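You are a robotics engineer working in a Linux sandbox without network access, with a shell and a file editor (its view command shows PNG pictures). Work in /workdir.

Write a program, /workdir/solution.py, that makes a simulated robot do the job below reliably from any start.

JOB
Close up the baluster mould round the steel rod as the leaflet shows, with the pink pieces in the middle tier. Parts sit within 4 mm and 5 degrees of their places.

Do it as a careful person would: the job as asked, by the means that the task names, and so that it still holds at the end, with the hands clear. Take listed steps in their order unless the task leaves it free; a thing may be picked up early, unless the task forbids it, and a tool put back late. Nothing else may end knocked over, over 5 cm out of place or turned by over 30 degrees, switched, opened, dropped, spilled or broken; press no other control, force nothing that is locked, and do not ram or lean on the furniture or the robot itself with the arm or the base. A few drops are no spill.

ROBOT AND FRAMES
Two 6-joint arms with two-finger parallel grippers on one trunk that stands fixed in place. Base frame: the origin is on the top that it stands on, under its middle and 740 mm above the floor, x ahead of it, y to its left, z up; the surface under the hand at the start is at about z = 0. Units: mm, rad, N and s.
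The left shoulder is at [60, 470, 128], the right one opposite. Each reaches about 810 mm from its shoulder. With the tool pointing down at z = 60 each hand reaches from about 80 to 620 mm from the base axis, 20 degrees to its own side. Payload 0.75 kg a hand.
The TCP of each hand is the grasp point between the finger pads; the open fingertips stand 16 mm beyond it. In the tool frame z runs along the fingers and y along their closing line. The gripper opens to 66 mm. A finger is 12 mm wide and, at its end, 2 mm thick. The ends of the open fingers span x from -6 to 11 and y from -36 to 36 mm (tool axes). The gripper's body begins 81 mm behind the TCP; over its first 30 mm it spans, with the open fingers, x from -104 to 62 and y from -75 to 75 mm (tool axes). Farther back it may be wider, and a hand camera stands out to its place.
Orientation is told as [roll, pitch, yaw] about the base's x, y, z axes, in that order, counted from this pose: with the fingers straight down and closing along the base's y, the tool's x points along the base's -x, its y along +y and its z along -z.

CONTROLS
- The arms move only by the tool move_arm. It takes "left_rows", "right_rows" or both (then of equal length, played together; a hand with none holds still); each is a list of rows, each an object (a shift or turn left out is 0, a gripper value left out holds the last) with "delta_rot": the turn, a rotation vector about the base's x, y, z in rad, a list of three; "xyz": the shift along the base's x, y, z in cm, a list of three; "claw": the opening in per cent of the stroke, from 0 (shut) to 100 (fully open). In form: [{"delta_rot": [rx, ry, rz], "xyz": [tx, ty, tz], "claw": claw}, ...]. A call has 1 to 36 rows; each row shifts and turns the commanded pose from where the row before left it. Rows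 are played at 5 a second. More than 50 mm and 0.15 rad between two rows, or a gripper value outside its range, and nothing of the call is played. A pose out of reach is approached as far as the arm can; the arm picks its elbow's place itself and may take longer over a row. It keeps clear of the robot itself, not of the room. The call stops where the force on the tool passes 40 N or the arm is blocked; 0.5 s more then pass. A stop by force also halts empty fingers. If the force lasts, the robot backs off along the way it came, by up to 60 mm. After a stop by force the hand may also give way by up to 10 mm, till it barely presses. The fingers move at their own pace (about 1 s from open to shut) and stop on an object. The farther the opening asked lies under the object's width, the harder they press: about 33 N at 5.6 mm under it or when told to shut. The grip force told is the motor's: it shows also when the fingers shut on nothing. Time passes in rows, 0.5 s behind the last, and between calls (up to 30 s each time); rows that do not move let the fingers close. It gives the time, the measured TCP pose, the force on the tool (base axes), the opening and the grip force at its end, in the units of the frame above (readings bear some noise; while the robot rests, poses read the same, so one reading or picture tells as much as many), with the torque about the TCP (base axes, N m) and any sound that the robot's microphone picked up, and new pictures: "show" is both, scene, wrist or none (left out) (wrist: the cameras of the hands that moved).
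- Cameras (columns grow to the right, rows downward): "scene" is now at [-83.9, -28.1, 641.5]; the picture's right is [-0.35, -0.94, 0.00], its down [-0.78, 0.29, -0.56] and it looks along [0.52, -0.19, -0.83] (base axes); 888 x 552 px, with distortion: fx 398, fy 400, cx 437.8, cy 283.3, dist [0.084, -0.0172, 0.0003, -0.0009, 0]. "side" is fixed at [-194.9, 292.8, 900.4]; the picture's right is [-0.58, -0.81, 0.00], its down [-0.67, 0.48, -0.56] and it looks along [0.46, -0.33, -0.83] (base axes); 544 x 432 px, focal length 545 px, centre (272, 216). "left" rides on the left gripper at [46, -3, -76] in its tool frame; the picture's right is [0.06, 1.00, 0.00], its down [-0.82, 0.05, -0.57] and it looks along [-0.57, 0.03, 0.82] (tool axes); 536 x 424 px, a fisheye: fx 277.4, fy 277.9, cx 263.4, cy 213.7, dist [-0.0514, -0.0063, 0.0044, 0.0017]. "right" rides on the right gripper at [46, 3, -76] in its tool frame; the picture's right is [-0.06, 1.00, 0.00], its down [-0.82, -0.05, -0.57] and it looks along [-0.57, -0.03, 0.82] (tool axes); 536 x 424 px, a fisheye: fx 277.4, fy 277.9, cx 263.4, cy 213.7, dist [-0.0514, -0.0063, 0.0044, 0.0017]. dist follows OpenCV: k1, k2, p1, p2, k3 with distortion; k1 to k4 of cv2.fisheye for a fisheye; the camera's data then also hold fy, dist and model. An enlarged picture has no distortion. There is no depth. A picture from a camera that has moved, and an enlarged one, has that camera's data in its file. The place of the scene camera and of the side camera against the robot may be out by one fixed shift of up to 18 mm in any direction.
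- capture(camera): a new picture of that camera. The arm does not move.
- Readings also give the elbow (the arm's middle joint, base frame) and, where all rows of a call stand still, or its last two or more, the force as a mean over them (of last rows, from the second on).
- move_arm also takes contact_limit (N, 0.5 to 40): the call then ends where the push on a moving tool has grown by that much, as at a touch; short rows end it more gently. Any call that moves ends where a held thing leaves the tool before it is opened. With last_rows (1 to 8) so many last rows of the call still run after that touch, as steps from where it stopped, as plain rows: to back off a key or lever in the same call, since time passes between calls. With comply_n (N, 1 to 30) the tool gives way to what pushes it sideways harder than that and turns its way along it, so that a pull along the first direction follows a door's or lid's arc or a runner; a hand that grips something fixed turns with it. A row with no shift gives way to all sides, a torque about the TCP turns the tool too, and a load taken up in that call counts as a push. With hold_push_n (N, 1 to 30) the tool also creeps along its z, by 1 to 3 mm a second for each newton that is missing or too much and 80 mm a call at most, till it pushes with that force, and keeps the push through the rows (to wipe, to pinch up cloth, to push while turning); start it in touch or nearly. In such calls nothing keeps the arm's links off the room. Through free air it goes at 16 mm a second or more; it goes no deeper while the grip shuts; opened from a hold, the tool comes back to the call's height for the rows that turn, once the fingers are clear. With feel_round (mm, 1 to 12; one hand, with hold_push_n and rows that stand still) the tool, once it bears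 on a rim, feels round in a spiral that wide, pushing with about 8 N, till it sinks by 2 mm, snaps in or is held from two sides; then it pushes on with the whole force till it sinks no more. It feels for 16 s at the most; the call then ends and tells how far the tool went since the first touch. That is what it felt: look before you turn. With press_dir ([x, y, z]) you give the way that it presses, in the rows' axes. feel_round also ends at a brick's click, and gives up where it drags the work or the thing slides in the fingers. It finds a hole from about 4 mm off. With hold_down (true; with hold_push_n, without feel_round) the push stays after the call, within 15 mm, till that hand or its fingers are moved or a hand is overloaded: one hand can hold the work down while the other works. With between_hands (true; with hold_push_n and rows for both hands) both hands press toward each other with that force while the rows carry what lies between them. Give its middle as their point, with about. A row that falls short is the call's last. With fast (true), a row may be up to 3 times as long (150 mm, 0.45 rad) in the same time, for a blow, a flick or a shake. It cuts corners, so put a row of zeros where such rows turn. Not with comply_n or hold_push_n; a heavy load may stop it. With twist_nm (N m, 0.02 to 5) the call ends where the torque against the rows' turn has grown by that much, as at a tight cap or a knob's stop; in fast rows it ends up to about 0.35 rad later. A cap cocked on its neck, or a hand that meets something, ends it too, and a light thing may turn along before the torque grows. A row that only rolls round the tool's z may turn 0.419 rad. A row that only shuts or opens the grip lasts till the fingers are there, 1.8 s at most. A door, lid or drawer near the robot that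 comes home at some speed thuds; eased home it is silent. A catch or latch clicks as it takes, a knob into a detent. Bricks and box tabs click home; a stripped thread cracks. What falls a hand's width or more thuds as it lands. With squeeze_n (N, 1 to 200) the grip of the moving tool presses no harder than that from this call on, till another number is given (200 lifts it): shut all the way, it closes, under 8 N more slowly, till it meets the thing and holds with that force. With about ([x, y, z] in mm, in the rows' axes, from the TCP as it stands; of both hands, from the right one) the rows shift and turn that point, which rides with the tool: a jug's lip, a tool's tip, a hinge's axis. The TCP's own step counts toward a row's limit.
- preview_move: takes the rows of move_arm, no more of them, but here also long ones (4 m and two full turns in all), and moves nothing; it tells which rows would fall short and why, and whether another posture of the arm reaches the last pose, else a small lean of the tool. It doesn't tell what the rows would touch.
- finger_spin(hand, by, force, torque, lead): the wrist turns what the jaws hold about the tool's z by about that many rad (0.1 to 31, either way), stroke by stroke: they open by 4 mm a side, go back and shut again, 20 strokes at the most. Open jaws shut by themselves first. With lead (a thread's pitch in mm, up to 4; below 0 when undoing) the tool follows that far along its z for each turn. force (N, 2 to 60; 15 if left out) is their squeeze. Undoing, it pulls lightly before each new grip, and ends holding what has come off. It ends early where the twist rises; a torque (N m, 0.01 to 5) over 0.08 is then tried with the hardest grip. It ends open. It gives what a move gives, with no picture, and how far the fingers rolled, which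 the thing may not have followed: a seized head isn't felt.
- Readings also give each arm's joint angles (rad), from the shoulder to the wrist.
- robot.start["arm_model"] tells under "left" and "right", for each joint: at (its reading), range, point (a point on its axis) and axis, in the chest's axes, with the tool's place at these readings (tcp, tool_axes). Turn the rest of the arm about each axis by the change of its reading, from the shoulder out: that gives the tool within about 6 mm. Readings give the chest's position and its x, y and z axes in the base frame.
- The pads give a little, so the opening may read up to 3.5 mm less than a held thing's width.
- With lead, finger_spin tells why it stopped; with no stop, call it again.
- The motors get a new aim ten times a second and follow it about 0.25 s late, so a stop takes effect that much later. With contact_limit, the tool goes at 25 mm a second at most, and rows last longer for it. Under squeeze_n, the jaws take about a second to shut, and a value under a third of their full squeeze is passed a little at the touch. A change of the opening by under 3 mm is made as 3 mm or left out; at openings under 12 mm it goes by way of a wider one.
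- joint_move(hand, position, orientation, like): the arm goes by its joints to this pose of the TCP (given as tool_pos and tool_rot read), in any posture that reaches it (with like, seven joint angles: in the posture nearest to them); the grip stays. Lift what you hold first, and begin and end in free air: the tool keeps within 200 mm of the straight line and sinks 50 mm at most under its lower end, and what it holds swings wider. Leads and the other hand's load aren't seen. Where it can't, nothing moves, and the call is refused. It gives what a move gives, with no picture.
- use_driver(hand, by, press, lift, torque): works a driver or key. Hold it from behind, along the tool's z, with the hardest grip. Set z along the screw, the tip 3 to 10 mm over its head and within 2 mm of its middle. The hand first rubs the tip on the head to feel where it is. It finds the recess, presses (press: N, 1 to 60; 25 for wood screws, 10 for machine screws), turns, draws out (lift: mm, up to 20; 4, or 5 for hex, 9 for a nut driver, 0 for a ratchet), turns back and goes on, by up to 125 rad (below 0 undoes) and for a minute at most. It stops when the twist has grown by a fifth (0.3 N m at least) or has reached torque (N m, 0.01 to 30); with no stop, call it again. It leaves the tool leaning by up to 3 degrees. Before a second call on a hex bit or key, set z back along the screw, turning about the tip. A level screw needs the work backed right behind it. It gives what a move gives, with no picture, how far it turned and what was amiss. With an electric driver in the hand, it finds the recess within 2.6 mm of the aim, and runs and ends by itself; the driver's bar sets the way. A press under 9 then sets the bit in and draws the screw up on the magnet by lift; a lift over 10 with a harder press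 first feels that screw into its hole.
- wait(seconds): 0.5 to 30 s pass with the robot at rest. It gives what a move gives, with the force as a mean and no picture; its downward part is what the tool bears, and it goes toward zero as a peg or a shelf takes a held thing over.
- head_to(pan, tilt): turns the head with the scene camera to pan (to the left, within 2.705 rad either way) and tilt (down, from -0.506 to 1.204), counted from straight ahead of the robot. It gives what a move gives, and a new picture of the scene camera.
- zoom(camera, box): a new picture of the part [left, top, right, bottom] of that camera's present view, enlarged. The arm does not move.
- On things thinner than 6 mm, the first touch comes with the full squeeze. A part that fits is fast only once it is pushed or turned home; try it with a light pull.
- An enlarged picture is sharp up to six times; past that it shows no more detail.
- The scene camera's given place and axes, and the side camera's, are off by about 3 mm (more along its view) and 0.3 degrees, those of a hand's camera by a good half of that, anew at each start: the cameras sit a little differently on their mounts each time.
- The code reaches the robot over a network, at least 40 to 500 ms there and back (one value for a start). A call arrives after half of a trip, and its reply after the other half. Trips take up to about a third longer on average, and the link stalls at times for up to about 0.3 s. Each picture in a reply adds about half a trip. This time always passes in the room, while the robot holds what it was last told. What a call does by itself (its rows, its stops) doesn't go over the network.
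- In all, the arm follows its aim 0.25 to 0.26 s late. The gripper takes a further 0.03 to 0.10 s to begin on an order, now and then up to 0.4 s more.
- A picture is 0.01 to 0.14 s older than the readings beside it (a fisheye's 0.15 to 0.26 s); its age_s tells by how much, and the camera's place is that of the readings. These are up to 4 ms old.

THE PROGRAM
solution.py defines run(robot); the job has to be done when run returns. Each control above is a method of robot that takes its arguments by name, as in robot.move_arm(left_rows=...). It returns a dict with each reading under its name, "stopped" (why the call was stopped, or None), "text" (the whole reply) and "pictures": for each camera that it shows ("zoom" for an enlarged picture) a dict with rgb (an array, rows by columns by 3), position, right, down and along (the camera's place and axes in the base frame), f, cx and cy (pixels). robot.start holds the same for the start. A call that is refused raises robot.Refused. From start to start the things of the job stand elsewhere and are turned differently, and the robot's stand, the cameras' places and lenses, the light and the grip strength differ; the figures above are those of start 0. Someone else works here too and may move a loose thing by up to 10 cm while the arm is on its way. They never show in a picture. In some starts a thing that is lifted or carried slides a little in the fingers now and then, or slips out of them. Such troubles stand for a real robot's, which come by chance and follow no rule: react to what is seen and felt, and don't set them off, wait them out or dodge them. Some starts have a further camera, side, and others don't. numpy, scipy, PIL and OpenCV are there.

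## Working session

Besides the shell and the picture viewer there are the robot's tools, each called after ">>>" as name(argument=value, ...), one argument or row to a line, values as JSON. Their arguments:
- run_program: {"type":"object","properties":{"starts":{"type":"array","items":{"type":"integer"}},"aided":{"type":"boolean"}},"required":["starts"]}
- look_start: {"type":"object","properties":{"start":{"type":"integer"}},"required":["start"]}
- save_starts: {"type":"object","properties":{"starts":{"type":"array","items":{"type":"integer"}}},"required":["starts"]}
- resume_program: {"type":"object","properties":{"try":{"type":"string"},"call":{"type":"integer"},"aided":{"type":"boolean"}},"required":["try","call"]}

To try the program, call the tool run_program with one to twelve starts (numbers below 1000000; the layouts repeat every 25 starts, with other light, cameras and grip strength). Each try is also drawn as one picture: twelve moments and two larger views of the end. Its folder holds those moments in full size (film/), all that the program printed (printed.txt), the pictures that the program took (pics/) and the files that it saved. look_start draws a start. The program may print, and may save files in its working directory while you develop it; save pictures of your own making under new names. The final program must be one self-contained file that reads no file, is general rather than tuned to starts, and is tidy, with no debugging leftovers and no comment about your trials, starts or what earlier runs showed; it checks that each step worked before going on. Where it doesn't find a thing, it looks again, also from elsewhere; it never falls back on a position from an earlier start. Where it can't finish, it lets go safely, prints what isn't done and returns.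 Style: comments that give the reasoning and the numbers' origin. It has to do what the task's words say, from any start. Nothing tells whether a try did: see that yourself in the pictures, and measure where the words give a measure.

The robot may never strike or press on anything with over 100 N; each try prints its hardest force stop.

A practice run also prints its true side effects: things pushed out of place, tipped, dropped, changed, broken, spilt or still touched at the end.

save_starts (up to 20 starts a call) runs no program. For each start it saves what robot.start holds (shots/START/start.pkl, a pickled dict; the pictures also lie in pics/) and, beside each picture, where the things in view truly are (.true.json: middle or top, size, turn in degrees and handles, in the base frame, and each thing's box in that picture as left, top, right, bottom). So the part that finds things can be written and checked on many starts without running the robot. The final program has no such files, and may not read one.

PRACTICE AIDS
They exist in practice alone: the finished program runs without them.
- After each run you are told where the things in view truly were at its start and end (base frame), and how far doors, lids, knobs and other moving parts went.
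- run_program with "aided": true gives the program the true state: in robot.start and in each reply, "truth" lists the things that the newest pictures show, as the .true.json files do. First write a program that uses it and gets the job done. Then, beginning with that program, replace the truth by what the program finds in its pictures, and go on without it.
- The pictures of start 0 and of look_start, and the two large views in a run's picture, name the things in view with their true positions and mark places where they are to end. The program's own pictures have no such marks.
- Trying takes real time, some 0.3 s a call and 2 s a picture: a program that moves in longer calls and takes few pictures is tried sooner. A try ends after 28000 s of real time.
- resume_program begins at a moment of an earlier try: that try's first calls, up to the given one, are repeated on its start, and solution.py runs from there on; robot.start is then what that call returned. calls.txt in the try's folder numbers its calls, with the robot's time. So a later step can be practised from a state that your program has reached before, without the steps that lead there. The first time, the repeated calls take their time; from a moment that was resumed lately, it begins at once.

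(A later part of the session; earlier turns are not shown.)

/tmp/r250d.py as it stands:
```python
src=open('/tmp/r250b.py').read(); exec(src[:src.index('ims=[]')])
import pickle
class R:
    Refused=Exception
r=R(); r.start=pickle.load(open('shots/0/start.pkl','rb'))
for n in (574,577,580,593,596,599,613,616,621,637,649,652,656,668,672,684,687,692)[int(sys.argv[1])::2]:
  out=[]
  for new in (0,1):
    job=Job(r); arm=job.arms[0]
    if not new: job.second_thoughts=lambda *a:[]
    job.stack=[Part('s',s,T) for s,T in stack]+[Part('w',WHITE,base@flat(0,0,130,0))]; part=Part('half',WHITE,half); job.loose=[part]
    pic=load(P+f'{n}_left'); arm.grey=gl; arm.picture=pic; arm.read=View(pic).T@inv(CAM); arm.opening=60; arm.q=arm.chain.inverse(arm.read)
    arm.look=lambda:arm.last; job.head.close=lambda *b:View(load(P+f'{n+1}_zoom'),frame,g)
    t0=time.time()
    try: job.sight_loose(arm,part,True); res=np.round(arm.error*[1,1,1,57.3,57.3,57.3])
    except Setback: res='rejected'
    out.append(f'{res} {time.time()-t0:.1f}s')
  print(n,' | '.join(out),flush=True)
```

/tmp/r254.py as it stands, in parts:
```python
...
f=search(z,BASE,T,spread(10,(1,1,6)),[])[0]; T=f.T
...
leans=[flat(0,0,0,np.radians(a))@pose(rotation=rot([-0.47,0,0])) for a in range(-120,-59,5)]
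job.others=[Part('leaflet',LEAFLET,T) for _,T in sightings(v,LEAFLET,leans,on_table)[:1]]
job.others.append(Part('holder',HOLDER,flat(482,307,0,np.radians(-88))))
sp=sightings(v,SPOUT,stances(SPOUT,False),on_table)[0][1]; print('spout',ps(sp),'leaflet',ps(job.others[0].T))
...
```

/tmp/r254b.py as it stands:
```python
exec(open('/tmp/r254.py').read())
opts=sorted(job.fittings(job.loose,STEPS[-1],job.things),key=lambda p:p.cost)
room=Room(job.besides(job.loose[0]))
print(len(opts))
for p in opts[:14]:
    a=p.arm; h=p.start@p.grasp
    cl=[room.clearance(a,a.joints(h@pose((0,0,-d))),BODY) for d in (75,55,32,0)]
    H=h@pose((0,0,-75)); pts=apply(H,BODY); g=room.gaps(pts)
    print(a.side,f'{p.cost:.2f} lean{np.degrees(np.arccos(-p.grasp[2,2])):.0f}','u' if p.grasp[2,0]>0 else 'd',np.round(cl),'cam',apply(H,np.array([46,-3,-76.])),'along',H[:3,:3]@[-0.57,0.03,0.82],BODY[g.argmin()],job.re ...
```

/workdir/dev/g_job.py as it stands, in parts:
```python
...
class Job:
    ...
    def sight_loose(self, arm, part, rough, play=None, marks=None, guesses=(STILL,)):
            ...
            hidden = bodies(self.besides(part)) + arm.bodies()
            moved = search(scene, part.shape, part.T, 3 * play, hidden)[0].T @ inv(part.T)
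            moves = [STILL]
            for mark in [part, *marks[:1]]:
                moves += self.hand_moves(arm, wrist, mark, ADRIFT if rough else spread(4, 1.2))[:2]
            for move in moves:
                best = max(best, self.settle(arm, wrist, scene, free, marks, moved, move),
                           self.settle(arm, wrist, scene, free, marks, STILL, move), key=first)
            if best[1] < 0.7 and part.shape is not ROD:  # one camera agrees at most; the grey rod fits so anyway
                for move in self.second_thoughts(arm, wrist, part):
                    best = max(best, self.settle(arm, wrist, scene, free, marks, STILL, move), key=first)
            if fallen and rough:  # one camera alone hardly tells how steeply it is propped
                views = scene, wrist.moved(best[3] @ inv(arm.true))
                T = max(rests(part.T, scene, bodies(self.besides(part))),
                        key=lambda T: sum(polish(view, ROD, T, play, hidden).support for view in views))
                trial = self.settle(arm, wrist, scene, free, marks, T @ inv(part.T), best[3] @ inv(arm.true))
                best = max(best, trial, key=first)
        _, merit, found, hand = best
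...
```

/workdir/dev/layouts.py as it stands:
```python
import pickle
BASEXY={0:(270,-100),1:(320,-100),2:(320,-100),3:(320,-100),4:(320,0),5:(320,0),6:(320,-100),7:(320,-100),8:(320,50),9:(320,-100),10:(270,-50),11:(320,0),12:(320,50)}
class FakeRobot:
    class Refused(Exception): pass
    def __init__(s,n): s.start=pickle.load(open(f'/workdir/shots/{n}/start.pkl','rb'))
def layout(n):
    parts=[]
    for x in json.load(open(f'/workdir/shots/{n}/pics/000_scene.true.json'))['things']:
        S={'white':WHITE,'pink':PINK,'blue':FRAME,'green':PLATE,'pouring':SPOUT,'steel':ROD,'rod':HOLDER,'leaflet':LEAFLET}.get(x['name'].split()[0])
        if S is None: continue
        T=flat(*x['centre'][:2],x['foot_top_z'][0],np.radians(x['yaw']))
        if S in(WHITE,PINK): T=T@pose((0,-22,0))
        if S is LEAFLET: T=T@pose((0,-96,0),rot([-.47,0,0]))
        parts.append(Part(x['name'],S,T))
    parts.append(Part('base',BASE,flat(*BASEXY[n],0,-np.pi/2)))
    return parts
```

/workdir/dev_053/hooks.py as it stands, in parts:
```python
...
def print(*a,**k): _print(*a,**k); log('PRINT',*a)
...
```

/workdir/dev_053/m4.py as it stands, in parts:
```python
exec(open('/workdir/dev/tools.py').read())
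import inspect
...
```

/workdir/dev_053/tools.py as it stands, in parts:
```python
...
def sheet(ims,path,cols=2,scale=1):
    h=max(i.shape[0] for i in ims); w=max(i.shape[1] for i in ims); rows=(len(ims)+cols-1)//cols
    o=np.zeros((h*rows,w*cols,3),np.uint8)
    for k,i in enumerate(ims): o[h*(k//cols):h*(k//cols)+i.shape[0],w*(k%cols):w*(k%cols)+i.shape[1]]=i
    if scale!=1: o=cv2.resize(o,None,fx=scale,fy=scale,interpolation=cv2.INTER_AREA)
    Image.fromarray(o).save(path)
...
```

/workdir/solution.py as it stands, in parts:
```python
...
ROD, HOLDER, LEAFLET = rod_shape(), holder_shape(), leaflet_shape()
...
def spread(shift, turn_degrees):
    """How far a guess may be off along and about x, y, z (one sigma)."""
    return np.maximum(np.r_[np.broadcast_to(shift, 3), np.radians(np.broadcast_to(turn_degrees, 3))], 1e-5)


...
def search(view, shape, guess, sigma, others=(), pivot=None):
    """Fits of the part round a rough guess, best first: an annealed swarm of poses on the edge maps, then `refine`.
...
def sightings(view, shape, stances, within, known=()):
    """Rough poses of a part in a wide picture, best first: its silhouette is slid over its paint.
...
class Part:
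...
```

```bash
cd /workdir; python3 - <<'E'
exec(open('/workdir/dev/ed.txt').read())
g=Ed('g_job.py')
g.rep('''            if best[1] < 0.7 and part.shape is not ROD:  # one camera agrees at most; the grey rod fits so anyway
''','''            if best[1] < 0.75 and part.shape is not ROD:  # the grey rod fits little better even where it is
''')
E
sed -i 's/pose((0,-96,0),rot(\[-.47,0,0\]))/pose((0,-94,0),rot([-.5,0,0]))/' dev/layouts.py
export OMP_NUM_THREADS=1 OPENBLAS_NUM_THREADS=1
(python3 /tmp/sim.py 20 4 18 > /tmp/s0.txt; python3 /tmp/r250d.py 1 | grep 599 >> /tmp/s0.txt) & python3 /tmp/sim.py 13 15 19 > /tmp/s1.txt; wait; cat /tmp/s0.txt /tmp/s1.txt
python3 - <<'E'
s=open('/tmp/r254.py').read().replace('-0.47','-0.5')
a=s.index("job.others=[Part('leaflet'"); b=s.index("job.others.append")
s=s[:a]+"job.others=[Part('leaflet',LEAFLET,max((search(v,LEAFLET,T,spread((20,20,1),(0.6,0.6,7)))[0] for _,T in sightings(v,LEAFLET,leans,on_table)[:3]),key=lambda f:f.support).T)]\n"+s[b:]
open('/tmp/r254.py','w').write(s)
E
python3 /tmp/r254b.py | cut -c1-60,120-200; ./build.sh; awk 'length>120' solution.py; diff dev_053/solution_clean.txt solution.py
```

```text
20 35 l50d:1.3 | l28u:0.8 | l28u:1.0 | r24u:1.0 | l12u:2.7 | l4u:5.7 T[21,10,10,10] | r24u:1.2 | l28u:1.6 | l20u:2.2 T[32,14,14,26] | r24u:0.7 | r40u:3.4
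4 26 l40d:1.4 | l28u:0.9 | l28u:1.0 | r24u:1.0 | l28u:1.1 | l28u:0.8 | r24u:1.1 | l20u:1.3 | l28u:0.9 | r24u:0.7 | r30u:2.4
18 28 l50d:1.6 | l28u:0.9 | l28u:1.0 | r24u:1.0 | r44d:2.9 T[40,31,18,54] | l28u:0.9 | r8u:1.3 | l28u:1.2 | l28u:1.0 | r16u:0.8 | r20u:2.2
599 [ -9. -13.  14.   8.  -6.   7.] 2.0s | [-6. -8. 13. -2.  3.  7.] 4.6s
13 49 l50d:1.4 | l28u:1.6 | l28u:0.9 | r24u:1.0 | SH:pink :l28u:3.7 | l28u:2.2 | r28u:0.8 | r24u:1.4 | r28u:1.6 T[43,31,18,18] | SH:white:l20d:4.6 | l28u:2.6 T[36,28,18,34] | r24u:0.7 | r20u:2.2
15 32 l50d:1.4 | l28u:0.8 | l28u:0.9 | r16u:1.6 T[66,27,17,36] | l28u:1.1 | l28u:0.7 | r16d:1.5 | l28u:0.8 | l28u:0.9 | r24u:0.7 | r20u:2.4
19 43 l50d:1.4 | l28u:1.2 | l28u:1.0 | l24u:0.8 | SH:pink :l28u:2.9 | l28u:2.0 | l28u:0.8 | r24u:1.1 | l28u:0.9 | l28u:0.9 | r16u:0.8 | r20u:2.4
base [332.91 -12.17   0.  ] rot[  0.     0.   -90.31] 0.9079
spout [487.22 -13.96   0.  ] rot[0. 0. 0.] leaflet [566.27  
18
right 2.39 lean30 u [29. 29. 29. 29.] cam [484.22 -53.88 187
left 2.56 lean30 u [28. 28. 28. 28.] cam [490.22  25.95 187.
right 2.73 lean20 u [29. 29. 29. 29.] cam [484.22 -25.36 192
right 2.89 lean30 d [29. 29. 29. 29.] cam [ 490.22 -133.55  
right 2.99 lean40 u [41. 34. 29. 27.] cam [484.22 -81.07 177
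left 3.06 lean30 d [28. 28. 28. 28.] cam [484.22 105.62 141.
left 3.11 lean40 u [39. 32. 28. 27.] cam [490.22  53.14 177.
right 3.23 lean20 d [29. 29. 29. 29.] cam [ 490.22 -111.81  
right 3.49 lean40 d [41. 34. 29. 29.] cam [ 490.22 -151.55  
left 3.61 lean40 d [39. 32. 28. 28.] cam [484.22 123.62 118.
right 9.53 lean20 d [-2. -0.  6.  9.] cam [ 440.89 -100.2   
right 9.65 lean20 u [-2. -0.  6.  9.] cam [478.92 -22.33 192
right 10.46 lean30 u [-6. -3. -3.  8.] cam [464.66 -47.03 18
left 10.82 lean20 d [-2. -0.  6.  9.] cam [435.7   69.27 161
2080 solution.py
260,261c260,261
< def leaflet_shape(a=210, H=297):
<     """An A3 sheet. Origin: the middle of its foot; it stands leaning back."""
---
> def leaflet_shape(a=210, H=303):
>     """A sheet of about A3. Origin: the middle of its foot; it stands leaning back by half a radian."""
1050a1051
> STRAY = 6  # mm that the hand's body may be off while its camera guides the fingers
1200c1201
<     Guided by its camera the hand comes within 2 mm at the fingers and 6 mm at its body; three times that is ample.
---
>     Guided by its camera the hand comes within 2 mm at the fingers and STRAY at its body; three times that is ample.
1211c1212
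<     if fingers < 0.5 or body < 6:
---
>     if fingers < 0.5 or body < STRAY:
1304a1306
> ADRIFT = spread(9, 2.5)  # how far a hand may be from where it is thought after a long way
1461,1462c1463,1467
<         leans = [flat(0, 0, 0, np.radians(angle)) @ pose(rotation=rot([-0.47, 0, 0])) for angle in range(-120, -59, 5)]
<         self.others += [Part("leaflet", LEAFLET, T) for _, T in sightings(self.head.last, LEAFLET, leans, on_table)[:1]]
---
>         leans = [flat(0, 0, 0, np.radians(angle)) @ pose(rotation=rot([-0.5, 0, 0])) for angle in range(-120, -59, 5)]
>         view = self.head.last
>         fits = [search(view, LEAFLET, T, spread((20, 20, 1), (0.6, 0.6, 7)))[0]
>                 for _, T in sightings(view, LEAFLET, leans, on_table)[:3]]
>         self.others += [Part("leaflet", LEAFLET, fit.T) for fit in sorted(fits, key=lambda fit: -fit.support)[:1]]
1600,1603c1605,1621
<     def hand_moves(self, arm, wrist, mark, sigma):
<         """Moves of the hand that would explain where its camera sees a mark."""
<         hidden = bodies(self.besides(mark)) + [(Hand(arm.opening, ()), arm.true)]
<         return [mark.T @ inv(fit.T) for fit in search(wrist, mark.shape, mark.T, sigma, hidden, arm.true[:3, 3])]
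---
>     def hand_moves(self, arm, wrist, mark, sigma, start=STILL):
>         """Moves of the hand, sought round the move `start`, that would explain where its camera sees a mark."""
>         hand = start @ arm.true
>         hidden = bodies(self.besides(mark)) + [(Hand(arm.opening, ()), hand)]
>         fits = search(wrist.moved(start), mark.shape, mark.T, sigma, hidden, hand[:3, 3])
>         return [mark.T @ inv(fit.T) @ start for fit in fits]
> 
>     def second_thoughts(self, arm, wrist, part):
>         """More moves of the hand: by the frames, whose blue stands out, and by the part from 1.5 sigma off each way.
> 
>         A half has so many parallel edges that a search can be caught by a wrong match among them.
>         """
>         for frame in self.besides(part):
>             if frame.shape is FRAME:
>                 yield from self.hand_moves(arm, wrist, frame, ADRIFT)[:2]
>         for shift in np.r_[np.eye(3), -np.eye(3)] * 1.5 * ADRIFT[:3]:
>             yield self.hand_moves(arm, wrist, part, ADRIFT, pose(shift))[0]
1626c1644
<                 moves += self.hand_moves(arm, wrist, mark, spread(9, 2.5) if rough else spread(4, 1.2))[:2]
---
>                 moves += self.hand_moves(arm, wrist, mark, ADRIFT if rough else spread(4, 1.2))[:2]
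1629a1648,1650
>             if best[1] < 0.75 and part.shape is not ROD:  # the grey rod fits little better even where it is
>                 for move in self.second_thoughts(arm, wrist, part):
>                     best = max(best, self.settle(arm, wrist, scene, free, marks, STILL, move), key=first)
1826a1848,1850
>         room = Room(self.besides(plan.part))
>         if min(room.clearance(arm, q, BODY) for q in np.linspace(standoff, grasp, 6)[:-1]) < STRAY:
>             return legs  # closing in, the hand's body would brush the stack or a neighbour
1832c1856
<                 onward = route(arm, lifted, entry, Room(self.besides(plan.part)), loaded)
---
>                 onward = route(arm, lifted, entry, room, loaded)
1867a1892,1893
>             if not self.still_there(self.stack[-1]):
>                 raise Setback(f"the {self.stack[-1].name} on the stack has moved")
```

```bash
cd /workdir; cp -r dev dev_054; cp solution.py dev_054/solution_clean.txt; grep -c "open(\|pickle\|_print" solution.py
```

```text
1
```

>>> run_program(
  starts=[254,259,260,261,262,263,264,265,266,267,268,269],
)

```text
start 254: the program ran to its end; ended at 1067 s after 500 calls; force stops 0; side effects: none; picture: runs/055_start254/film.png
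truly, at the start (base frame, mm): steel rod middle [482.0, 307.0, 101.0], turned -88.0 degrees; white mould piece middle [157.0, 144.0, 25.0], turned -93.0 degrees; white mould piece middle [413.0, 364.0, 25.0], turned 89.0 degrees; blue frame middle [275.0, -183.0, 8.0], turned -15.0 degrees; pink mould piece middle [234.0, 323.0, 25.0], turned -101.0 degrees; pink mould piece middle [467.0, 159.0, 25.0], turned 101.0 degrees; blue frame middle [249.0, -396.0, 8.0], turned -161.0 degrees; white mould piece middle [289.0, 187.0, 25.0], turned -78.0 degrees; white mould piece middle [322.0, 360.0, 25.0], turned 79.0 degrees; green top plate middle [466.0, -203.0, 10.0], turned -93.0 degrees; pouring spout middle [473.0, -2.0, 19.0], turned -168.0 degrees; rod holder middle [482.0, 307.0, 18.0], turned -88.0 degrees; leaflet middle [646.0, 63.0, 133.0], turned -93.0 degrees
truly, at the end (base frame, mm): steel rod middle [320.0, 0.0, 105.0], turned -103.0 degrees; white mould piece middle [342.0, 0.0, 155.0], turned -90.0 degrees; white mould piece middle [299.0, -1.0, 55.0], turned 90.0 degrees; blue frame middle [321.0, 0.0, 80.0], turned -90.0 degrees; pink mould piece middle [343.0, 0.0, 105.0], turned -90.0 degrees; pink mould piece middle [299.0, 0.0, 105.0], turned 90.0 degrees; blue frame middle [320.0, 0.0, 130.0], turned 90.0 degrees; white mould piece middle [343.0, -1.0, 55.0], turned -90.0 degrees; white mould piece middle [298.0, 0.0, 155.0], turned 90.0 degrees; green top plate middle [320.0, 0.0, 182.0], turned -90.0 degrees; pouring spout middle [320.0, 0.0, 201.0], turned -168.0 degrees; rod holder middle [483.0, 307.0, 18.0], turned -88.0 degrees
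the mould is closed

start 259: the program ran to its end; ended at 969 s after 567 calls; force stops 0; side effects: none; picture: runs/055_start259/film.png
truly, at the start (base frame, mm): steel rod middle [548.0, 170.0, 101.0], turned -77.0 degrees; white mould piece middle [140.0, 17.0, 25.0], turned -122.0 degrees; white mould piece middle [427.0, 197.0, 25.0], turned 89.0 degrees; blue frame middle [129.0, -151.0, 8.0], turned 18.0 degrees; pink mould piece middle [109.0, 208.0, 25.0], turned -82.0 degrees; pink mould piece middle [454.0, -3.0, 25.0], turned 118.0 degrees; blue frame middle [264.0, -339.0, 8.0], turned -156.0 degrees; white mould piece middle [255.0, 111.0, 25.0], turned -89.0 degrees; white mould piece middle [302.0, 237.0, 25.0], turned 100.0 degrees; green top plate middle [458.0, -303.0, 10.0], turned -90.0 degrees; pouring spout middle [526.0, -564.0, 19.0], turned 113.0 degrees; rod holder middle [548.0, 170.0, 18.0], turned -77.0 degrees; leaflet middle [658.0, -173.0, 133.0], turned -92.0 degrees
truly, at the end (base frame, mm): steel rod middle [320.0, -100.0, 105.0], turned -99.0 degrees; white mould piece middle [343.0, -100.0, 55.0], turned -90.0 degrees; white mould piece middle [299.0, -100.0, 55.0], turned 90.0 degrees; blue frame middle [322.0, -101.0, 130.0], turned 90.0 degrees; pink mould piece middle [343.0, -101.0, 105.0], turned -90.0 degrees; pink mould piece middle [299.0, -102.0, 105.0], turned 90.0 degrees; blue frame middle [321.0, -101.0, 80.0], turned 90.0 degrees; white mould piece middle [343.0, -101.0, 155.0], turned -90.0 degrees; white mould piece middle [300.0, -101.0, 155.0], turned 90.0 degrees; green top plate middle [321.0, -101.0, 182.0], turned -90.0 degrees; pouring spout middle [320.0, -102.0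, 201.0], turned 143.0 degrees
setback: the white half isn't where it should be
the mould is closed

start 260: the program ran to its end; ended at 1057 s after 549 calls; force stops 0; side effects: none; picture: runs/055_start260/film.png
truly, at the start (base frame, mm): steel rod middle [439.0, 188.0, 101.0], turned -91.0 degrees; white mould piece middle [133.0, 75.0, 25.0], turned -88.0 degrees; white mould piece middle [359.0, 273.0, 25.0], turned 98.0 degrees; blue frame middle [86.0, -218.0, 8.0], turned 79.0 degrees; pink mould piece middle [150.0, 246.0, 25.0], turned -106.0 degrees; pink mould piece middle [421.0, 67.0, 25.0], turned 71.0 degrees; blue frame middle [546.0, -417.0, 8.0], turned -66.0 degrees; white mould piece middle [239.0, 145.0, 25.0], turned -99.0 degrees; white mould piece middle [260.0, 313.0, 25.0], turned 87.0 degrees; green top plate middle [384.0, -251.0, 10.0], turned -85.0 degrees; pouring spout middle [347.0, -506.0, 19.0], turned -47.0 degrees; rod holder middle [439.0, 188.0, 18.0], turned -91.0 degrees; leaflet middle [600.0, -54.0, 133.0], turned -88.0 degrees
truly, at the end (base frame, mm): steel rod middle [270.0, -50.0, 105.0], turned -106.0 degrees; white mould piece middle [292.0, -50.0, 155.0], turned -90.0 degrees; white mould piece middle [249.0, -50.0, 55.0], turned 90.0 degrees; blue frame middle [271.0, -50.0, 130.0], turned 91.0 degrees; pink mould piece middle [294.0, -49.0, 105.0], turned -89.0 degrees; pink mould piece middle [250.0, -50.0, 105.0], turned 91.0 degrees; blue frame middle [271.0, -50.0, 80.0], turned -89.0 degrees; white mould piece middle [293.0, -50.0, 55.0], turned -90.0 degrees; white mould piece middle [248.0, -50.0, 155.0], turned 90.0 degrees; green top plate middle [269.0, -51.0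, 182.0], turned -90.0 degrees; pouring spout middle [269.0, -50.0, 201.0], turned -45.0 degrees; rod holder middle [438.0, 188.0, 18.0], turned -91.0 degrees; drying plaster roundel middle [630.0, 500.0, 13.0], turned -90.0 degrees
setback: the left arm can't reach there
setback: the spout isn't where it should be
the mould is closed

start 261: the program ran to its end; ended at 793 s after 497 calls; force stops 0; side effects: none; picture: runs/055_start261/film.png
truly, at the start (base frame, mm): steel rod middle [541.0, 308.0, 101.0], turned -71.0 degrees; white mould piece middle [178.0, 94.0, 25.0], turned -113.0 degrees; white mould piece middle [408.0, 321.0, 25.0], turned 102.0 degrees; blue frame middle [158.0, -98.0, 8.0], turned -88.0 degrees; pink mould piece middle [148.0, 242.0, 25.0], turned -55.0 degrees; pink mould piece middle [457.0, 196.0, 25.0], turned 117.0 degrees; blue frame middle [233.0, -320.0, 8.0], turned 35.0 degrees; white mould piece middle [307.0, 203.0, 25.0], turned -76.0 degrees; white mould piece middle [313.0, 343.0, 25.0], turned 95.0 degrees; green top plate middle [437.0, -191.0, 10.0], turned 107.0 degrees; pouring spout middle [589.0, -347.0, 19.0], turned -180.0 degrees; leaflet middle [657.0, 39.0, 133.0], turned -91.0 degrees; rod holder middle [541.0, 308.0, 18.0], turned -71.0 degrees
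truly, at the end (base frame, mm): steel rod middle [320.0, 0.0, 105.0], turned -119.0 degrees; white mould piece middle [342.0, 0.0, 55.0], turned -90.0 degrees; white mould piece middle [298.0, -1.0, 55.0], turned 90.0 degrees; blue frame middle [321.0, 0.0, 80.0], turned -90.0 degrees; pink mould piece middle [343.0, 0.0, 105.0], turned -90.0 degrees; pink mould piece middle [299.0, 0.0, 105.0], turned 90.0 degrees; blue frame middle [320.0, 0.0, 130.0], turned -90.0 degrees; white mould piece middle [343.0, 0.0, 155.0], turned -90.0 degrees; white mould piece middle [299.0, 0.0, 155.0], turned 90.0 degrees; green top plate middle [320.0, 1.0, 182.0], turned 90.0 degrees; pouring spout middle [320.0, 1.0, 201.0], turned -121.0 degrees; rod holder middle [540.0, 308.0, 18.0], turned -71.0 degrees
the mould is closed

start 262: the program ran to its end; ended at 841 s after 540 calls; force stops 0; side effects: none; picture: runs/055_start262/film.png
truly, at the start (base frame, mm): steel rod middle [519.0, 301.0, 101.0], turned -57.0 degrees; white mould piece middle [183.0, 202.0, 25.0], turned -80.0 degrees; white mould piece middle [388.0, 397.0, 25.0], turned 86.0 degrees; blue frame middle [237.0, -109.0, 8.0], turned 177.0 degrees; pink mould piece middle [162.0, 327.0, 25.0], turned -59.0 degrees; pink mould piece middle [415.0, 272.0, 25.0], turned 77.0 degrees; blue frame middle [125.0, -277.0, 8.0], turned 35.0 degrees; white mould piece middle [312.0, 234.0, 25.0], turned -106.0 degrees; white mould piece middle [305.0, 399.0, 25.0], turned 90.0 degrees; green top plate middle [423.0, -130.0, 10.0], turned 94.0 degrees; pouring spout middle [550.0, -304.0, 19.0], turned -155.0 degrees; rod holder middle [519.0, 301.0, 18.0], turned -57.0 degrees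; leaflet middle [627.0, 15.0, 133.0], turned -86.0 degrees
truly, at the end (base frame, mm): steel rod middle [320.0, 50.0, 105.0], turned -105.0 degrees; white mould piece middle [343.0, 50.0, 55.0], turned -90.0 degrees; white mould piece middle [299.0, 50.0, 55.0], turned 90.0 degrees; blue frame middle [322.0, 50.0, 80.0], turned 90.0 degrees; pink mould piece middle [300.0, 50.0, 105.0], turned 91.0 degrees; pink mould piece middle [344.0, 50.0, 105.0], turned -89.0 degrees; blue frame middle [321.0, 50.0, 130.0], turned -90.0 degrees; white mould piece middle [343.0, 50.0, 155.0], turned -90.0 degrees; white mould piece middle [299.0, 50.0, 155.0], turned 90.0 degrees; green top plate middle [320.0, 50.0, 182.0], turned 90.0 degrees; pouring spout middle [319.0, 50.0, 201.0], turned 169.0 degrees; rod holder middle [518.0, 300.0, 18.0], turned -57.0 degrees
setback: the white half isn't where it should be
the mould is closed

start 263: the program ran to its end; ended at 1037 s after 575 calls; force stops 0; side effects: none; picture: runs/055_start263/film.png
truly, at the start (base frame, mm): steel rod middle [475.0, 164.0, 101.0], turned -113.0 degrees; white mould piece middle [111.0, 24.0, 25.0], turned -89.0 degrees; white mould piece middle [400.0, 286.0, 25.0], turned 88.0 degrees; blue frame middle [144.0, -242.0, 8.0], turned 9.0 degrees; pink mould piece middle [120.0, 280.0, 25.0], turned -106.0 degrees; pink mould piece middle [491.0, 31.0, 25.0], turned 74.0 degrees; blue frame middle [238.0, -452.0, 8.0], turned 71.0 degrees; white mould piece middle [257.0, 118.0, 25.0], turned -65.0 degrees; white mould piece middle [315.0, 307.0, 25.0], turned 117.0 degrees; green top plate middle [447.0, -213.0, 10.0], turned 62.0 degrees; pouring spout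 middle [492.0, -417.0, 19.0], turned -175.0 degrees; rod holder middle [475.0, 164.0, 18.0], turned -113.0 degrees; leaflet middle [654.0, -73.0, 133.0], turned -89.0 degrees
truly, at the end (base frame, mm): steel rod middle [320.0, -50.0, 105.0], turned -135.0 degrees; white mould piece middle [342.0, -49.0, 155.0], turned -90.0 degrees; white mould piece middle [298.0, -50.0, 155.0], turned 90.0 degrees; blue frame middle [320.0, -49.0, 80.0], turned -90.0 degrees; pink mould piece middle [343.0, -50.0, 105.0], turned -90.0 degrees; pink mould piece middle [298.0, -50.0, 105.0], turned 90.0 degrees; blue frame middle [320.0, -49.0, 130.0], turned -90.0 degrees; white mould piece middle [342.0, -49.0, 55.0], turned -90.0 degrees; white mould piece middle [298.0, -49.0, 55.0], turned 90.0 degrees; green top plate middle [320.0, -49.0, 182.0], turned 90.0 degrees; pouring spout middle [320.0, -50.0, 201.0], turned -145.0 degrees; rod holder middle [475.0, 163.0, 18.0], turned -113.0 degrees
the mould is closed

start 264: the program ran to its end; ended at 1014 s after 580 calls; force stops 0; side effects: none; picture: runs/055_start264/film.png
truly, at the start (base frame, mm): steel rod middle [475.0, 103.0, 101.0], turned -89.0 degrees; white mould piece middle [147.0, 82.0, 25.0], turned -111.0 degrees; white mould piece middle [397.0, 204.0, 25.0], turned 92.0 degrees; blue frame middle [288.0, -272.0, 8.0], turned -167.0 degrees; pink mould piece middle [160.0, 222.0, 25.0], turned -80.0 degrees; pink mould piece middle [473.0, -8.0, 25.0], turned 102.0 degrees; blue frame middle [328.0, -509.0, 8.0], turned 169.0 degrees; white mould piece middle [303.0, 65.0, 25.0], turned -76.0 degrees; white mould piece middle [329.0, 228.0, 25.0], turned 99.0 degrees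; green top plate middle [462.0, -307.0, 10.0], turned 89.0 degrees; pouring spout middle [584.0, -397.0, 19.0], turned -2.0 degrees; rod holder middle [475.0, 103.0, 18.0], turned -89.0 degrees; leaflet middle [649.0, -100.0, 133.0], turned -90.0 degrees
truly, at the end (base frame, mm): steel rod middle [320.0, -100.0, 105.0], turned -106.0 degrees; white mould piece middle [341.0, -99.0, 155.0], turned -90.0 degrees; white mould piece middle [297.0, -99.0, 155.0], turned 90.0 degrees; blue frame middle [320.0, -99.0, 80.0], turned 90.0 degrees; pink mould piece middle [342.0, -99.0, 105.0], turned -90.0 degrees; pink mould piece middle [298.0, -100.0, 105.0], turned 90.0 degrees; blue frame middle [320.0, -99.0, 130.0], turned 90.0 degrees; white mould piece middle [343.0, -99.0, 55.0], turned -90.0 degrees; white mould piece middle [299.0, -99.0, 55.0], turned 90.0 degrees; green top plate middle [318.0, -100.0, 182.0], turned 90.0 degrees; pouring spout middle [319.0, -99.0, 201.0], turned 27.0 degrees
setback: the white half isn't where it should be
the mould is closed

start 265: the program ran to its end; ended at 816 s after 502 calls; force stops 0; side effects: none; picture: runs/055_start265/film.png
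truly, at the start (base frame, mm): steel rod middle [573.0, 248.0, 101.0], turned -113.0 degrees; white mould piece middle [133.0, 48.0, 25.0], turned -98.0 degrees; white mould piece middle [392.0, 337.0, 25.0], turned 103.0 degrees; blue frame middle [224.0, -215.0, 8.0], turned -141.0 degrees; pink mould piece middle [151.0, 223.0, 25.0], turned -126.0 degrees; pink mould piece middle [467.0, 144.0, 25.0], turned 125.0 degrees; blue frame middle [510.0, -461.0, 8.0], turned 9.0 degrees; white mould piece middle [275.0, 175.0, 25.0], turned -111.0 degrees; white mould piece middle [305.0, 358.0, 25.0], turned 102.0 degrees; green top plate middle [456.0, -230.0, 10.0], turned -81.0 degrees; pouring spout middle [293.0, -474.0, 19.0], turned 78.0 degrees; rod holder middle [573.0, 248.0, 18.0], turned -113.0 degrees; leaflet middle [651.0, -44.0, 133.0], turned -94.0 degrees
truly, at the end (base frame, mm): steel rod middle [320.0, 0.0, 105.0], turned -148.0 degrees; white mould piece middle [342.0, 1.0, 55.0], turned -90.0 degrees; white mould piece middle [298.0, 0.0, 55.0], turned 90.0 degrees; blue frame middle [320.0, 1.0, 80.0], turned 91.0 degrees; pink mould piece middle [343.0, 1.0, 105.0], turned -89.0 degrees; pink mould piece middle [299.0, 0.0, 105.0], turned 91.0 degrees; blue frame middle [320.0, 0.0, 130.0], turned 91.0 degrees; white mould piece middle [342.0, 0.0, 155.0], turned -89.0 degrees; white mould piece middle [298.0, -1.0, 155.0], turned 91.0 degrees; green top plate middle [319.0, 0.0, 182.0], turned -89.0 degrees; pouring spout middle [320.0, 0.0, 201.0], turned 47.0 degrees; rod holder middle [573.0, 248.0, 18.0], turned -113.0 degrees
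the mould is closed

start 266: the program ran to its end; ended at 856 s after 509 calls; force stops 0; side effects: none; picture: runs/055_start266/film.png
truly, at the start (base frame, mm): steel rod middle [524.0, 357.0, 101.0], turned -65.0 degrees; white mould piece middle [172.0, 155.0, 25.0], turned -85.0 degrees; white mould piece middle [416.0, 406.0, 25.0], turned 77.0 degrees; blue frame middle [261.0, -104.0, 8.0], turned -17.0 degrees; pink mould piece middle [257.0, 485.0, 25.0], turned -99.0 degrees; pink mould piece middle [451.0, 174.0, 25.0], turned 123.0 degrees; blue frame middle [151.0, -297.0, 8.0], turned 118.0 degrees; white mould piece middle [268.0, 297.0, 25.0], turned -92.0 degrees; white mould piece middle [331.0, 438.0, 25.0], turned 83.0 degrees; green top plate middle [445.0, -100.0, 10.0], turned -87.0 degrees; pouring spout middle [352.0, -303.0, 19.0], turned -49.0 degrees; rod holder middle [524.0, 357.0, 18.0], turned -65.0 degrees
truly, at the end (base frame, mm): steel rod middle [320.0, 100.0, 105.0], turned -105.0 degrees; white mould piece middle [343.0, 99.0, 55.0], turned -90.0 degrees; white mould piece middle [299.0, 99.0, 55.0], turned 90.0 degrees; blue frame middle [321.0, 99.0, 80.0], turned -89.0 degrees; pink mould piece middle [343.0, 100.0, 105.0], turned -89.0 degrees; pink mould piece middle [299.0, 99.0, 105.0], turned 91.0 degrees; blue frame middle [320.0, 99.0, 130.0], turned -89.0 degrees; white mould piece middle [342.0, 100.0, 155.0], turned -90.0 degrees; white mould piece middle [299.0, 99.0, 155.0], turned 90.0 degrees; green top plate middle [321.0, 100.0, 182.0], turned -90.0 degrees; pouring spout middle [321.0, 100.0, 201.0], turned -105.0 degrees; rod holder middle [522.0, 357.0, 18.0], turned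 -65.0 degrees
the mould is closed

start 267: the program ran to its end; ended at 888 s after 508 calls; force stops 0; side effects: none; picture: runs/055_start267/film.png
truly, at the start (base frame, mm): steel rod middle [464.0, 108.0, 101.0], turned -88.0 degrees; white mould piece middle [204.0, 84.0, 25.0], turned -98.0 degrees; white mould piece middle [421.0, 269.0, 25.0], turned 95.0 degrees; blue frame middle [150.0, -142.0, 8.0], turned 79.0 degrees; pink mould piece middle [124.0, 231.0, 25.0], turned -118.0 degrees; pink mould piece middle [511.0, -41.0, 25.0], turned 117.0 degrees; blue frame middle [370.0, -478.0, 8.0], turned -157.0 degrees; white mould piece middle [308.0, 83.0, 25.0], turned -98.0 degrees; white mould piece middle [313.0, 264.0, 25.0], turned 100.0 degrees; green top plate middle [443.0, -282.0, 10.0], turned 112.0 degrees; pouring spout middle [626.0, -411.0, 19.0], turned -35.0 degrees; rod holder middle [464.0, 108.0, 18.0], turned -88.0 degrees; leaflet middle [673.0, -71.0, 133.0], turned -90.0 degrees
truly, at the end (base frame, mm): steel rod middle [320.0, -100.0, 105.0], turned -107.0 degrees; white mould piece middle [342.0, -99.0, 155.0], turned -89.0 degrees; white mould piece middle [298.0, -100.0, 55.0], turned 90.0 degrees; blue frame middle [320.0, -100.0, 130.0], turned 91.0 degrees; pink mould piece middle [342.0, -100.0, 105.0], turned -89.0 degrees; pink mould piece middle [298.0, -101.0, 105.0], turned 91.0 degrees; blue frame middle [320.0, -100.0, 80.0], turned 91.0 degrees; white mould piece middle [342.0, -100.0, 55.0], turned -90.0 degrees; white mould piece middle [298.0, -100.0, 155.0], turned 91.0 degrees; green top plate middle [319.0, -100.0, 182.0], turned 91.0 degrees; pouring spout middle [319.0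, -101.0, 201.0], turned 54.0 degrees
setback: the left arm can't reach there
setback: the white half isn't where it should be
the mould is closed

start 268: the program ran to its end; ended at 760 s after 484 calls; force stops 0; side effects: none; picture: runs/055_start268/film.png
truly, at the start (base frame, mm): steel rod middle [587.0, 148.0, 101.0], turned -66.0 degrees; white mould piece middle [238.0, 136.0, 25.0], turned -79.0 degrees; white mould piece middle [396.0, 278.0, 25.0], turned 81.0 degrees; blue frame middle [162.0, -219.0, 8.0], turned 104.0 degrees; pink mould piece middle [113.0, 240.0, 25.0], turned -59.0 degrees; pink mould piece middle [424.0, 106.0, 25.0], turned 102.0 degrees; blue frame middle [289.0, -432.0, 8.0], turned -87.0 degrees; white mould piece middle [319.0, 108.0, 25.0], turned -89.0 degrees; white mould piece middle [313.0, 249.0, 25.0], turned 88.0 degrees; green top plate middle [458.0, -234.0, 10.0], turned 91.0 degrees; pouring spout middle [477.0, -435.0, 19.0], turned -91.0 degrees; rod holder middle [587.0, 148.0, 18.0], turned -66.0 degrees; leaflet middle [643.0, -121.0, 133.0], turned -89.0 degrees
truly, at the end (base frame, mm): steel rod middle [320.0, -50.0, 105.0], turned -120.0 degrees; white mould piece middle [342.0, -50.0, 155.0], turned -89.0 degrees; white mould piece middle [299.0, -51.0, 155.0], turned 91.0 degrees; blue frame middle [321.0, -51.0, 130.0], turned 91.0 degrees; pink mould piece middle [342.0, -51.0, 105.0], turned -90.0 degrees; pink mould piece middle [299.0, -51.0, 105.0], turned 90.0 degrees; blue frame middle [320.0, -51.0, 80.0], turned -90.0 degrees; white mould piece middle [342.0, -50.0, 55.0], turned -90.0 degrees; white mould piece middle [299.0, -50.0, 55.0], turned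 91.0 degrees; green top plate middle [320.0, -50.0, 182.0], turned 91.0 degrees; pouring spout middle [319.0, -51.0, 201.0], turned -89.0 degrees
the mould is closed

start 269: the program ran to its end; ended at 1020 s after 572 calls; force stops 0; side effects: none; picture: runs/055_start269/film.png
truly, at the start (base frame, mm): steel rod middle [568.0, 264.0, 101.0], turned -94.0 degrees; white mould piece middle [234.0, 211.0, 25.0], turned -88.0 degrees; white mould piece middle [409.0, 364.0, 25.0], turned 83.0 degrees; blue frame middle [146.0, -20.0, 8.0], turned 72.0 degrees; pink mould piece middle [195.0, 332.0, 25.0], turned -75.0 degrees; pink mould piece middle [490.0, 137.0, 25.0], turned 70.0 degrees; blue frame middle [204.0, -354.0, 8.0], turned -169.0 degrees; white mould piece middle [309.0, 205.0, 25.0], turned -79.0 degrees; white mould piece middle [321.0, 338.0, 25.0], turned 79.0 degrees; green top plate middle [413.0, -281.0, 10.0], turned -94.0 degrees; pouring spout middle [390.0, -494.0, 19.0], turned -4.0 degrees; rod holder middle [568.0, 264.0, 18.0], turned -94.0 degrees; leaflet middle [666.0, -47.0, 133.0], turned -92.0 degrees
truly, at the end (base frame, mm): steel rod middle [320.0, 0.0, 105.0], turned -146.0 degrees; white mould piece middle [343.0, 0.0, 155.0], turned -90.0 degrees; white mould piece middle [299.0, -1.0, 55.0], turned 90.0 degrees; blue frame middle [321.0, 0.0, 80.0], turned 90.0 degrees; pink mould piece middle [299.0, -1.0, 105.0], turned 90.0 degrees; pink mould piece middle [343.0, -1.0, 105.0], turned -90.0 degrees; blue frame middle [322.0, -1.0, 130.0], turned 90.0 degrees; white mould piece middle [342.0, 0.0, 55.0], turned -90.0 degrees; white mould piece middle [299.0, 0.0, 155.0], turned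 90.0 degrees; green top plate middle [320.0, 0.0, 182.0], turned -90.0 degrees; pouring spout middle [320.0, 0.0, 201.0], turned -38.0 degrees; rod holder middle [568.0, 265.0, 18.0], turned -94.0 degrees
setback: the white half isn't where it should be
the mould is closed
```

```bash
cd /workdir; cmp solution.py dev_054/solution_clean.txt && cmp solution.py runs/055_start269/solution.py && echo "same as tested"; grep -n "open(\|pickle\|_print\|truth" solution.py; grep -n "^import\|^from" solution.py; grep -n "print(" solution.py; grep -n -i "start [0-9]\|trial\|debug\|todo" solution.py; cat runs/055_start*/printed.txt | sort | uniq -c; ls runs/055_start254/film
python3 - <<'E'
from PIL import Image
import glob
for n in (254,260): print(Image.open(f'/workdir/runs/055_start{n}/film.png').size)
E
```

```text
same as tested
1513:        def in_the_open(point, margin):  # the foot of the base, of the leaflet or of the wall would pass for a rod
9:import copy
10:from collections import namedtuple
11:from contextlib import suppress
12:from functools import cache
13:from itertools import islice
15:import cv2
16:import numpy as np
17:from scipy.spatial.transform import Rotation
1913:                print("setback:", why)
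2075:        print("stopped:", why)
2078:        print("not done:", ", ".join(step.name for step in job.steps_left))
2080:        print("the mould is closed")
1655:                trial = self.settle(arm, wrist, scene, free, marks, T @ inv(part.T), best[3] @ inv(arm.true))
1656:                best = max(best, trial, key=first)
1684:        def worth(trial):
1685:            merit, _, found, hand = trial
1700:                    trial = self.settle(arm, wrist, scene, free, marks, move @ T @ inv(part.T), move)
1701:                    best = max(best, trial, key=worth)
      2 setback: the left arm can't reach there
      1 setback: the spout isn't where it should be
      5 setback: the white half isn't where it should be
     12 the mould is closed
00_0s.png
01_30s.png
02_70s.png
03_117s.png
04_171s.png
05_244s.png
06_393s.png
07_546s.png
08_714s.png
09_840s.png
10_992s.png
11_1067s.png
(1280, 1000)
(1280, 1000)
```

View /workdir/runs/055_start254/film.png

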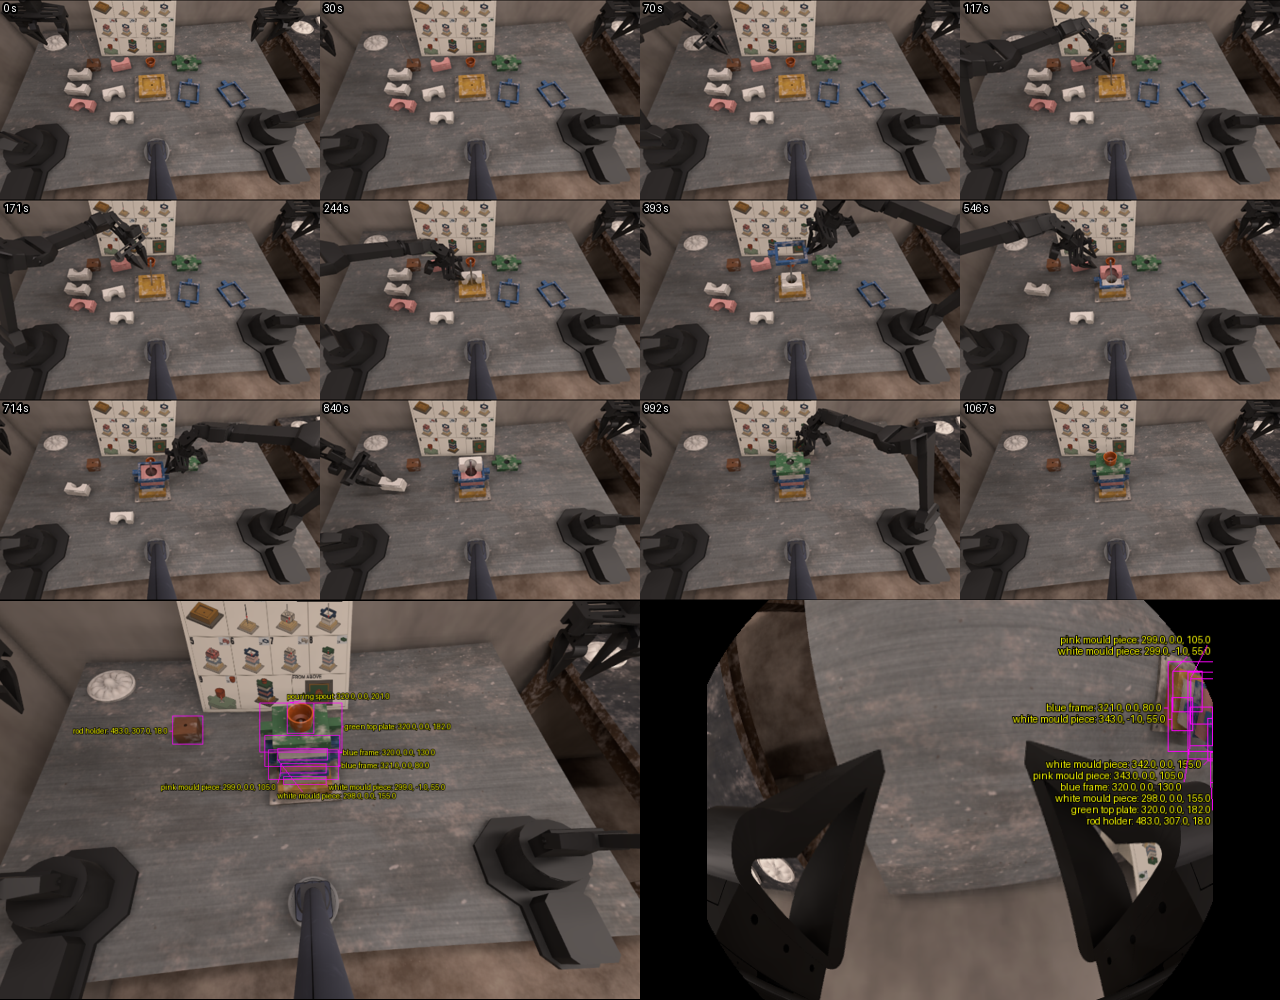

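```bash
cd /workdir; cat > /tmp/sb.py <<'E'
exec(open('/workdir/dev/tools.py').read())
import os
ims=[]
for n in (259,260,262,264,267,269):
    P=f'runs/055_start{n}/pics/'
    fs=sorted((int(os.path.basename(f).split('_')[0]),os.path.basename(f).split('_')[1][:-4]) for f in glob.glob(P+'*.png'))
    hands=[k for k,c in fs if c in('left','right') and k>0]
    scenes=[k for k,c in fs if c=='scene' and k>hands[0]]
    print(n,'scene pictures after the first pick:',scenes,'last hand picture before each:',[max(h for h in hands if h<s) for s in scenes])
    done=set()
    for s in scenes:
        h=max(h for h in hands if h<s)
        if h in done or h==hands[-1]: continue
        done.add(h); z=min(k for k,c in fs if c=='zoom' and k>h)
        for k in (h,z):
            f=glob.glob(P+f'{k:03d}_*.png')[0]
            im=(255*(np.array(Image.open(f).convert('RGB'))/255.)**0.75).astype(np.uint8)
            im=cv2.resize(im,(330,240),interpolation=cv2.INTER_AREA); cv2.putText(im,f'{n} {os.path.basename(f)}',(4,16),0,0.5,(255,255,0)); ims.append(im)
sheet(ims,'v/a.png',cols=4)
E
python3 /tmp/sb.py
```

```text
259 scene pictures after the first pick: [496, 619] last hand picture before each: [488, 614]
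260 scene pictures after the first pick: [77, 563, 604] last hand picture before each: [59, 555, 598]
262 scene pictures after the first pick: [464, 589] last hand picture before each: [456, 583]
264 scene pictures after the first pick: [151, 160, 168, 326, 512, 629] last hand picture before each: [124, 124, 124, 306, 504, 624]
267 scene pictures after the first pick: [298, 399, 560] last hand picture before each: [283, 389, 555]
269 scene pictures after the first pick: [152, 625] last hand picture before each: [136, 619]
```

View /workdir/v/a.png

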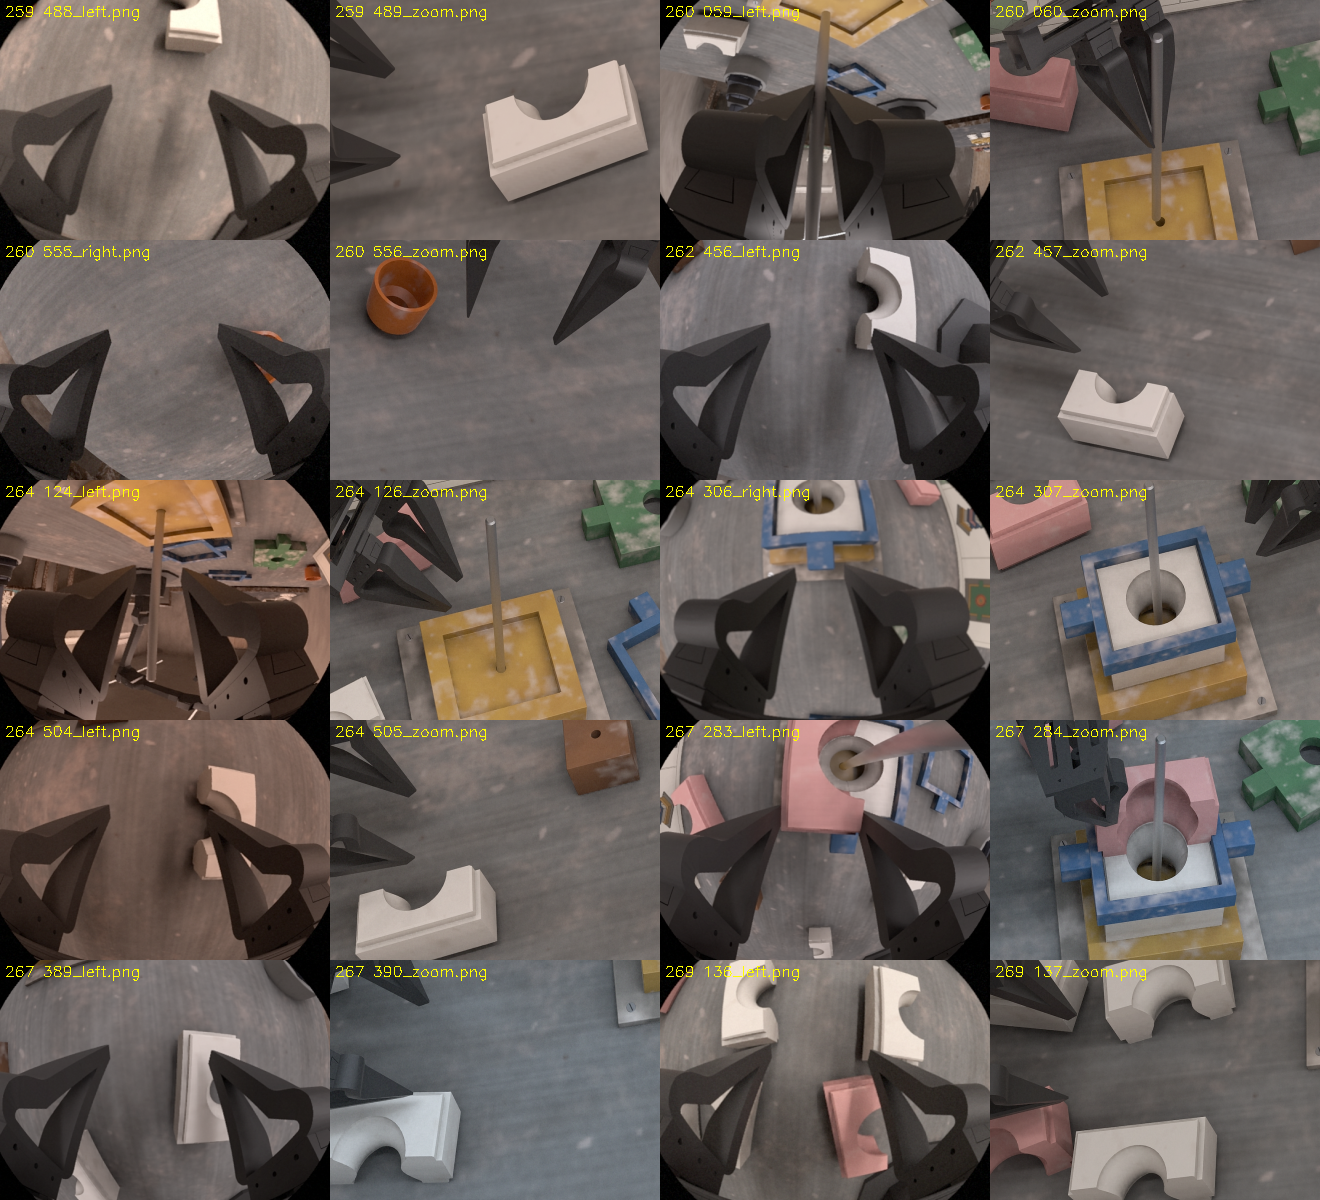

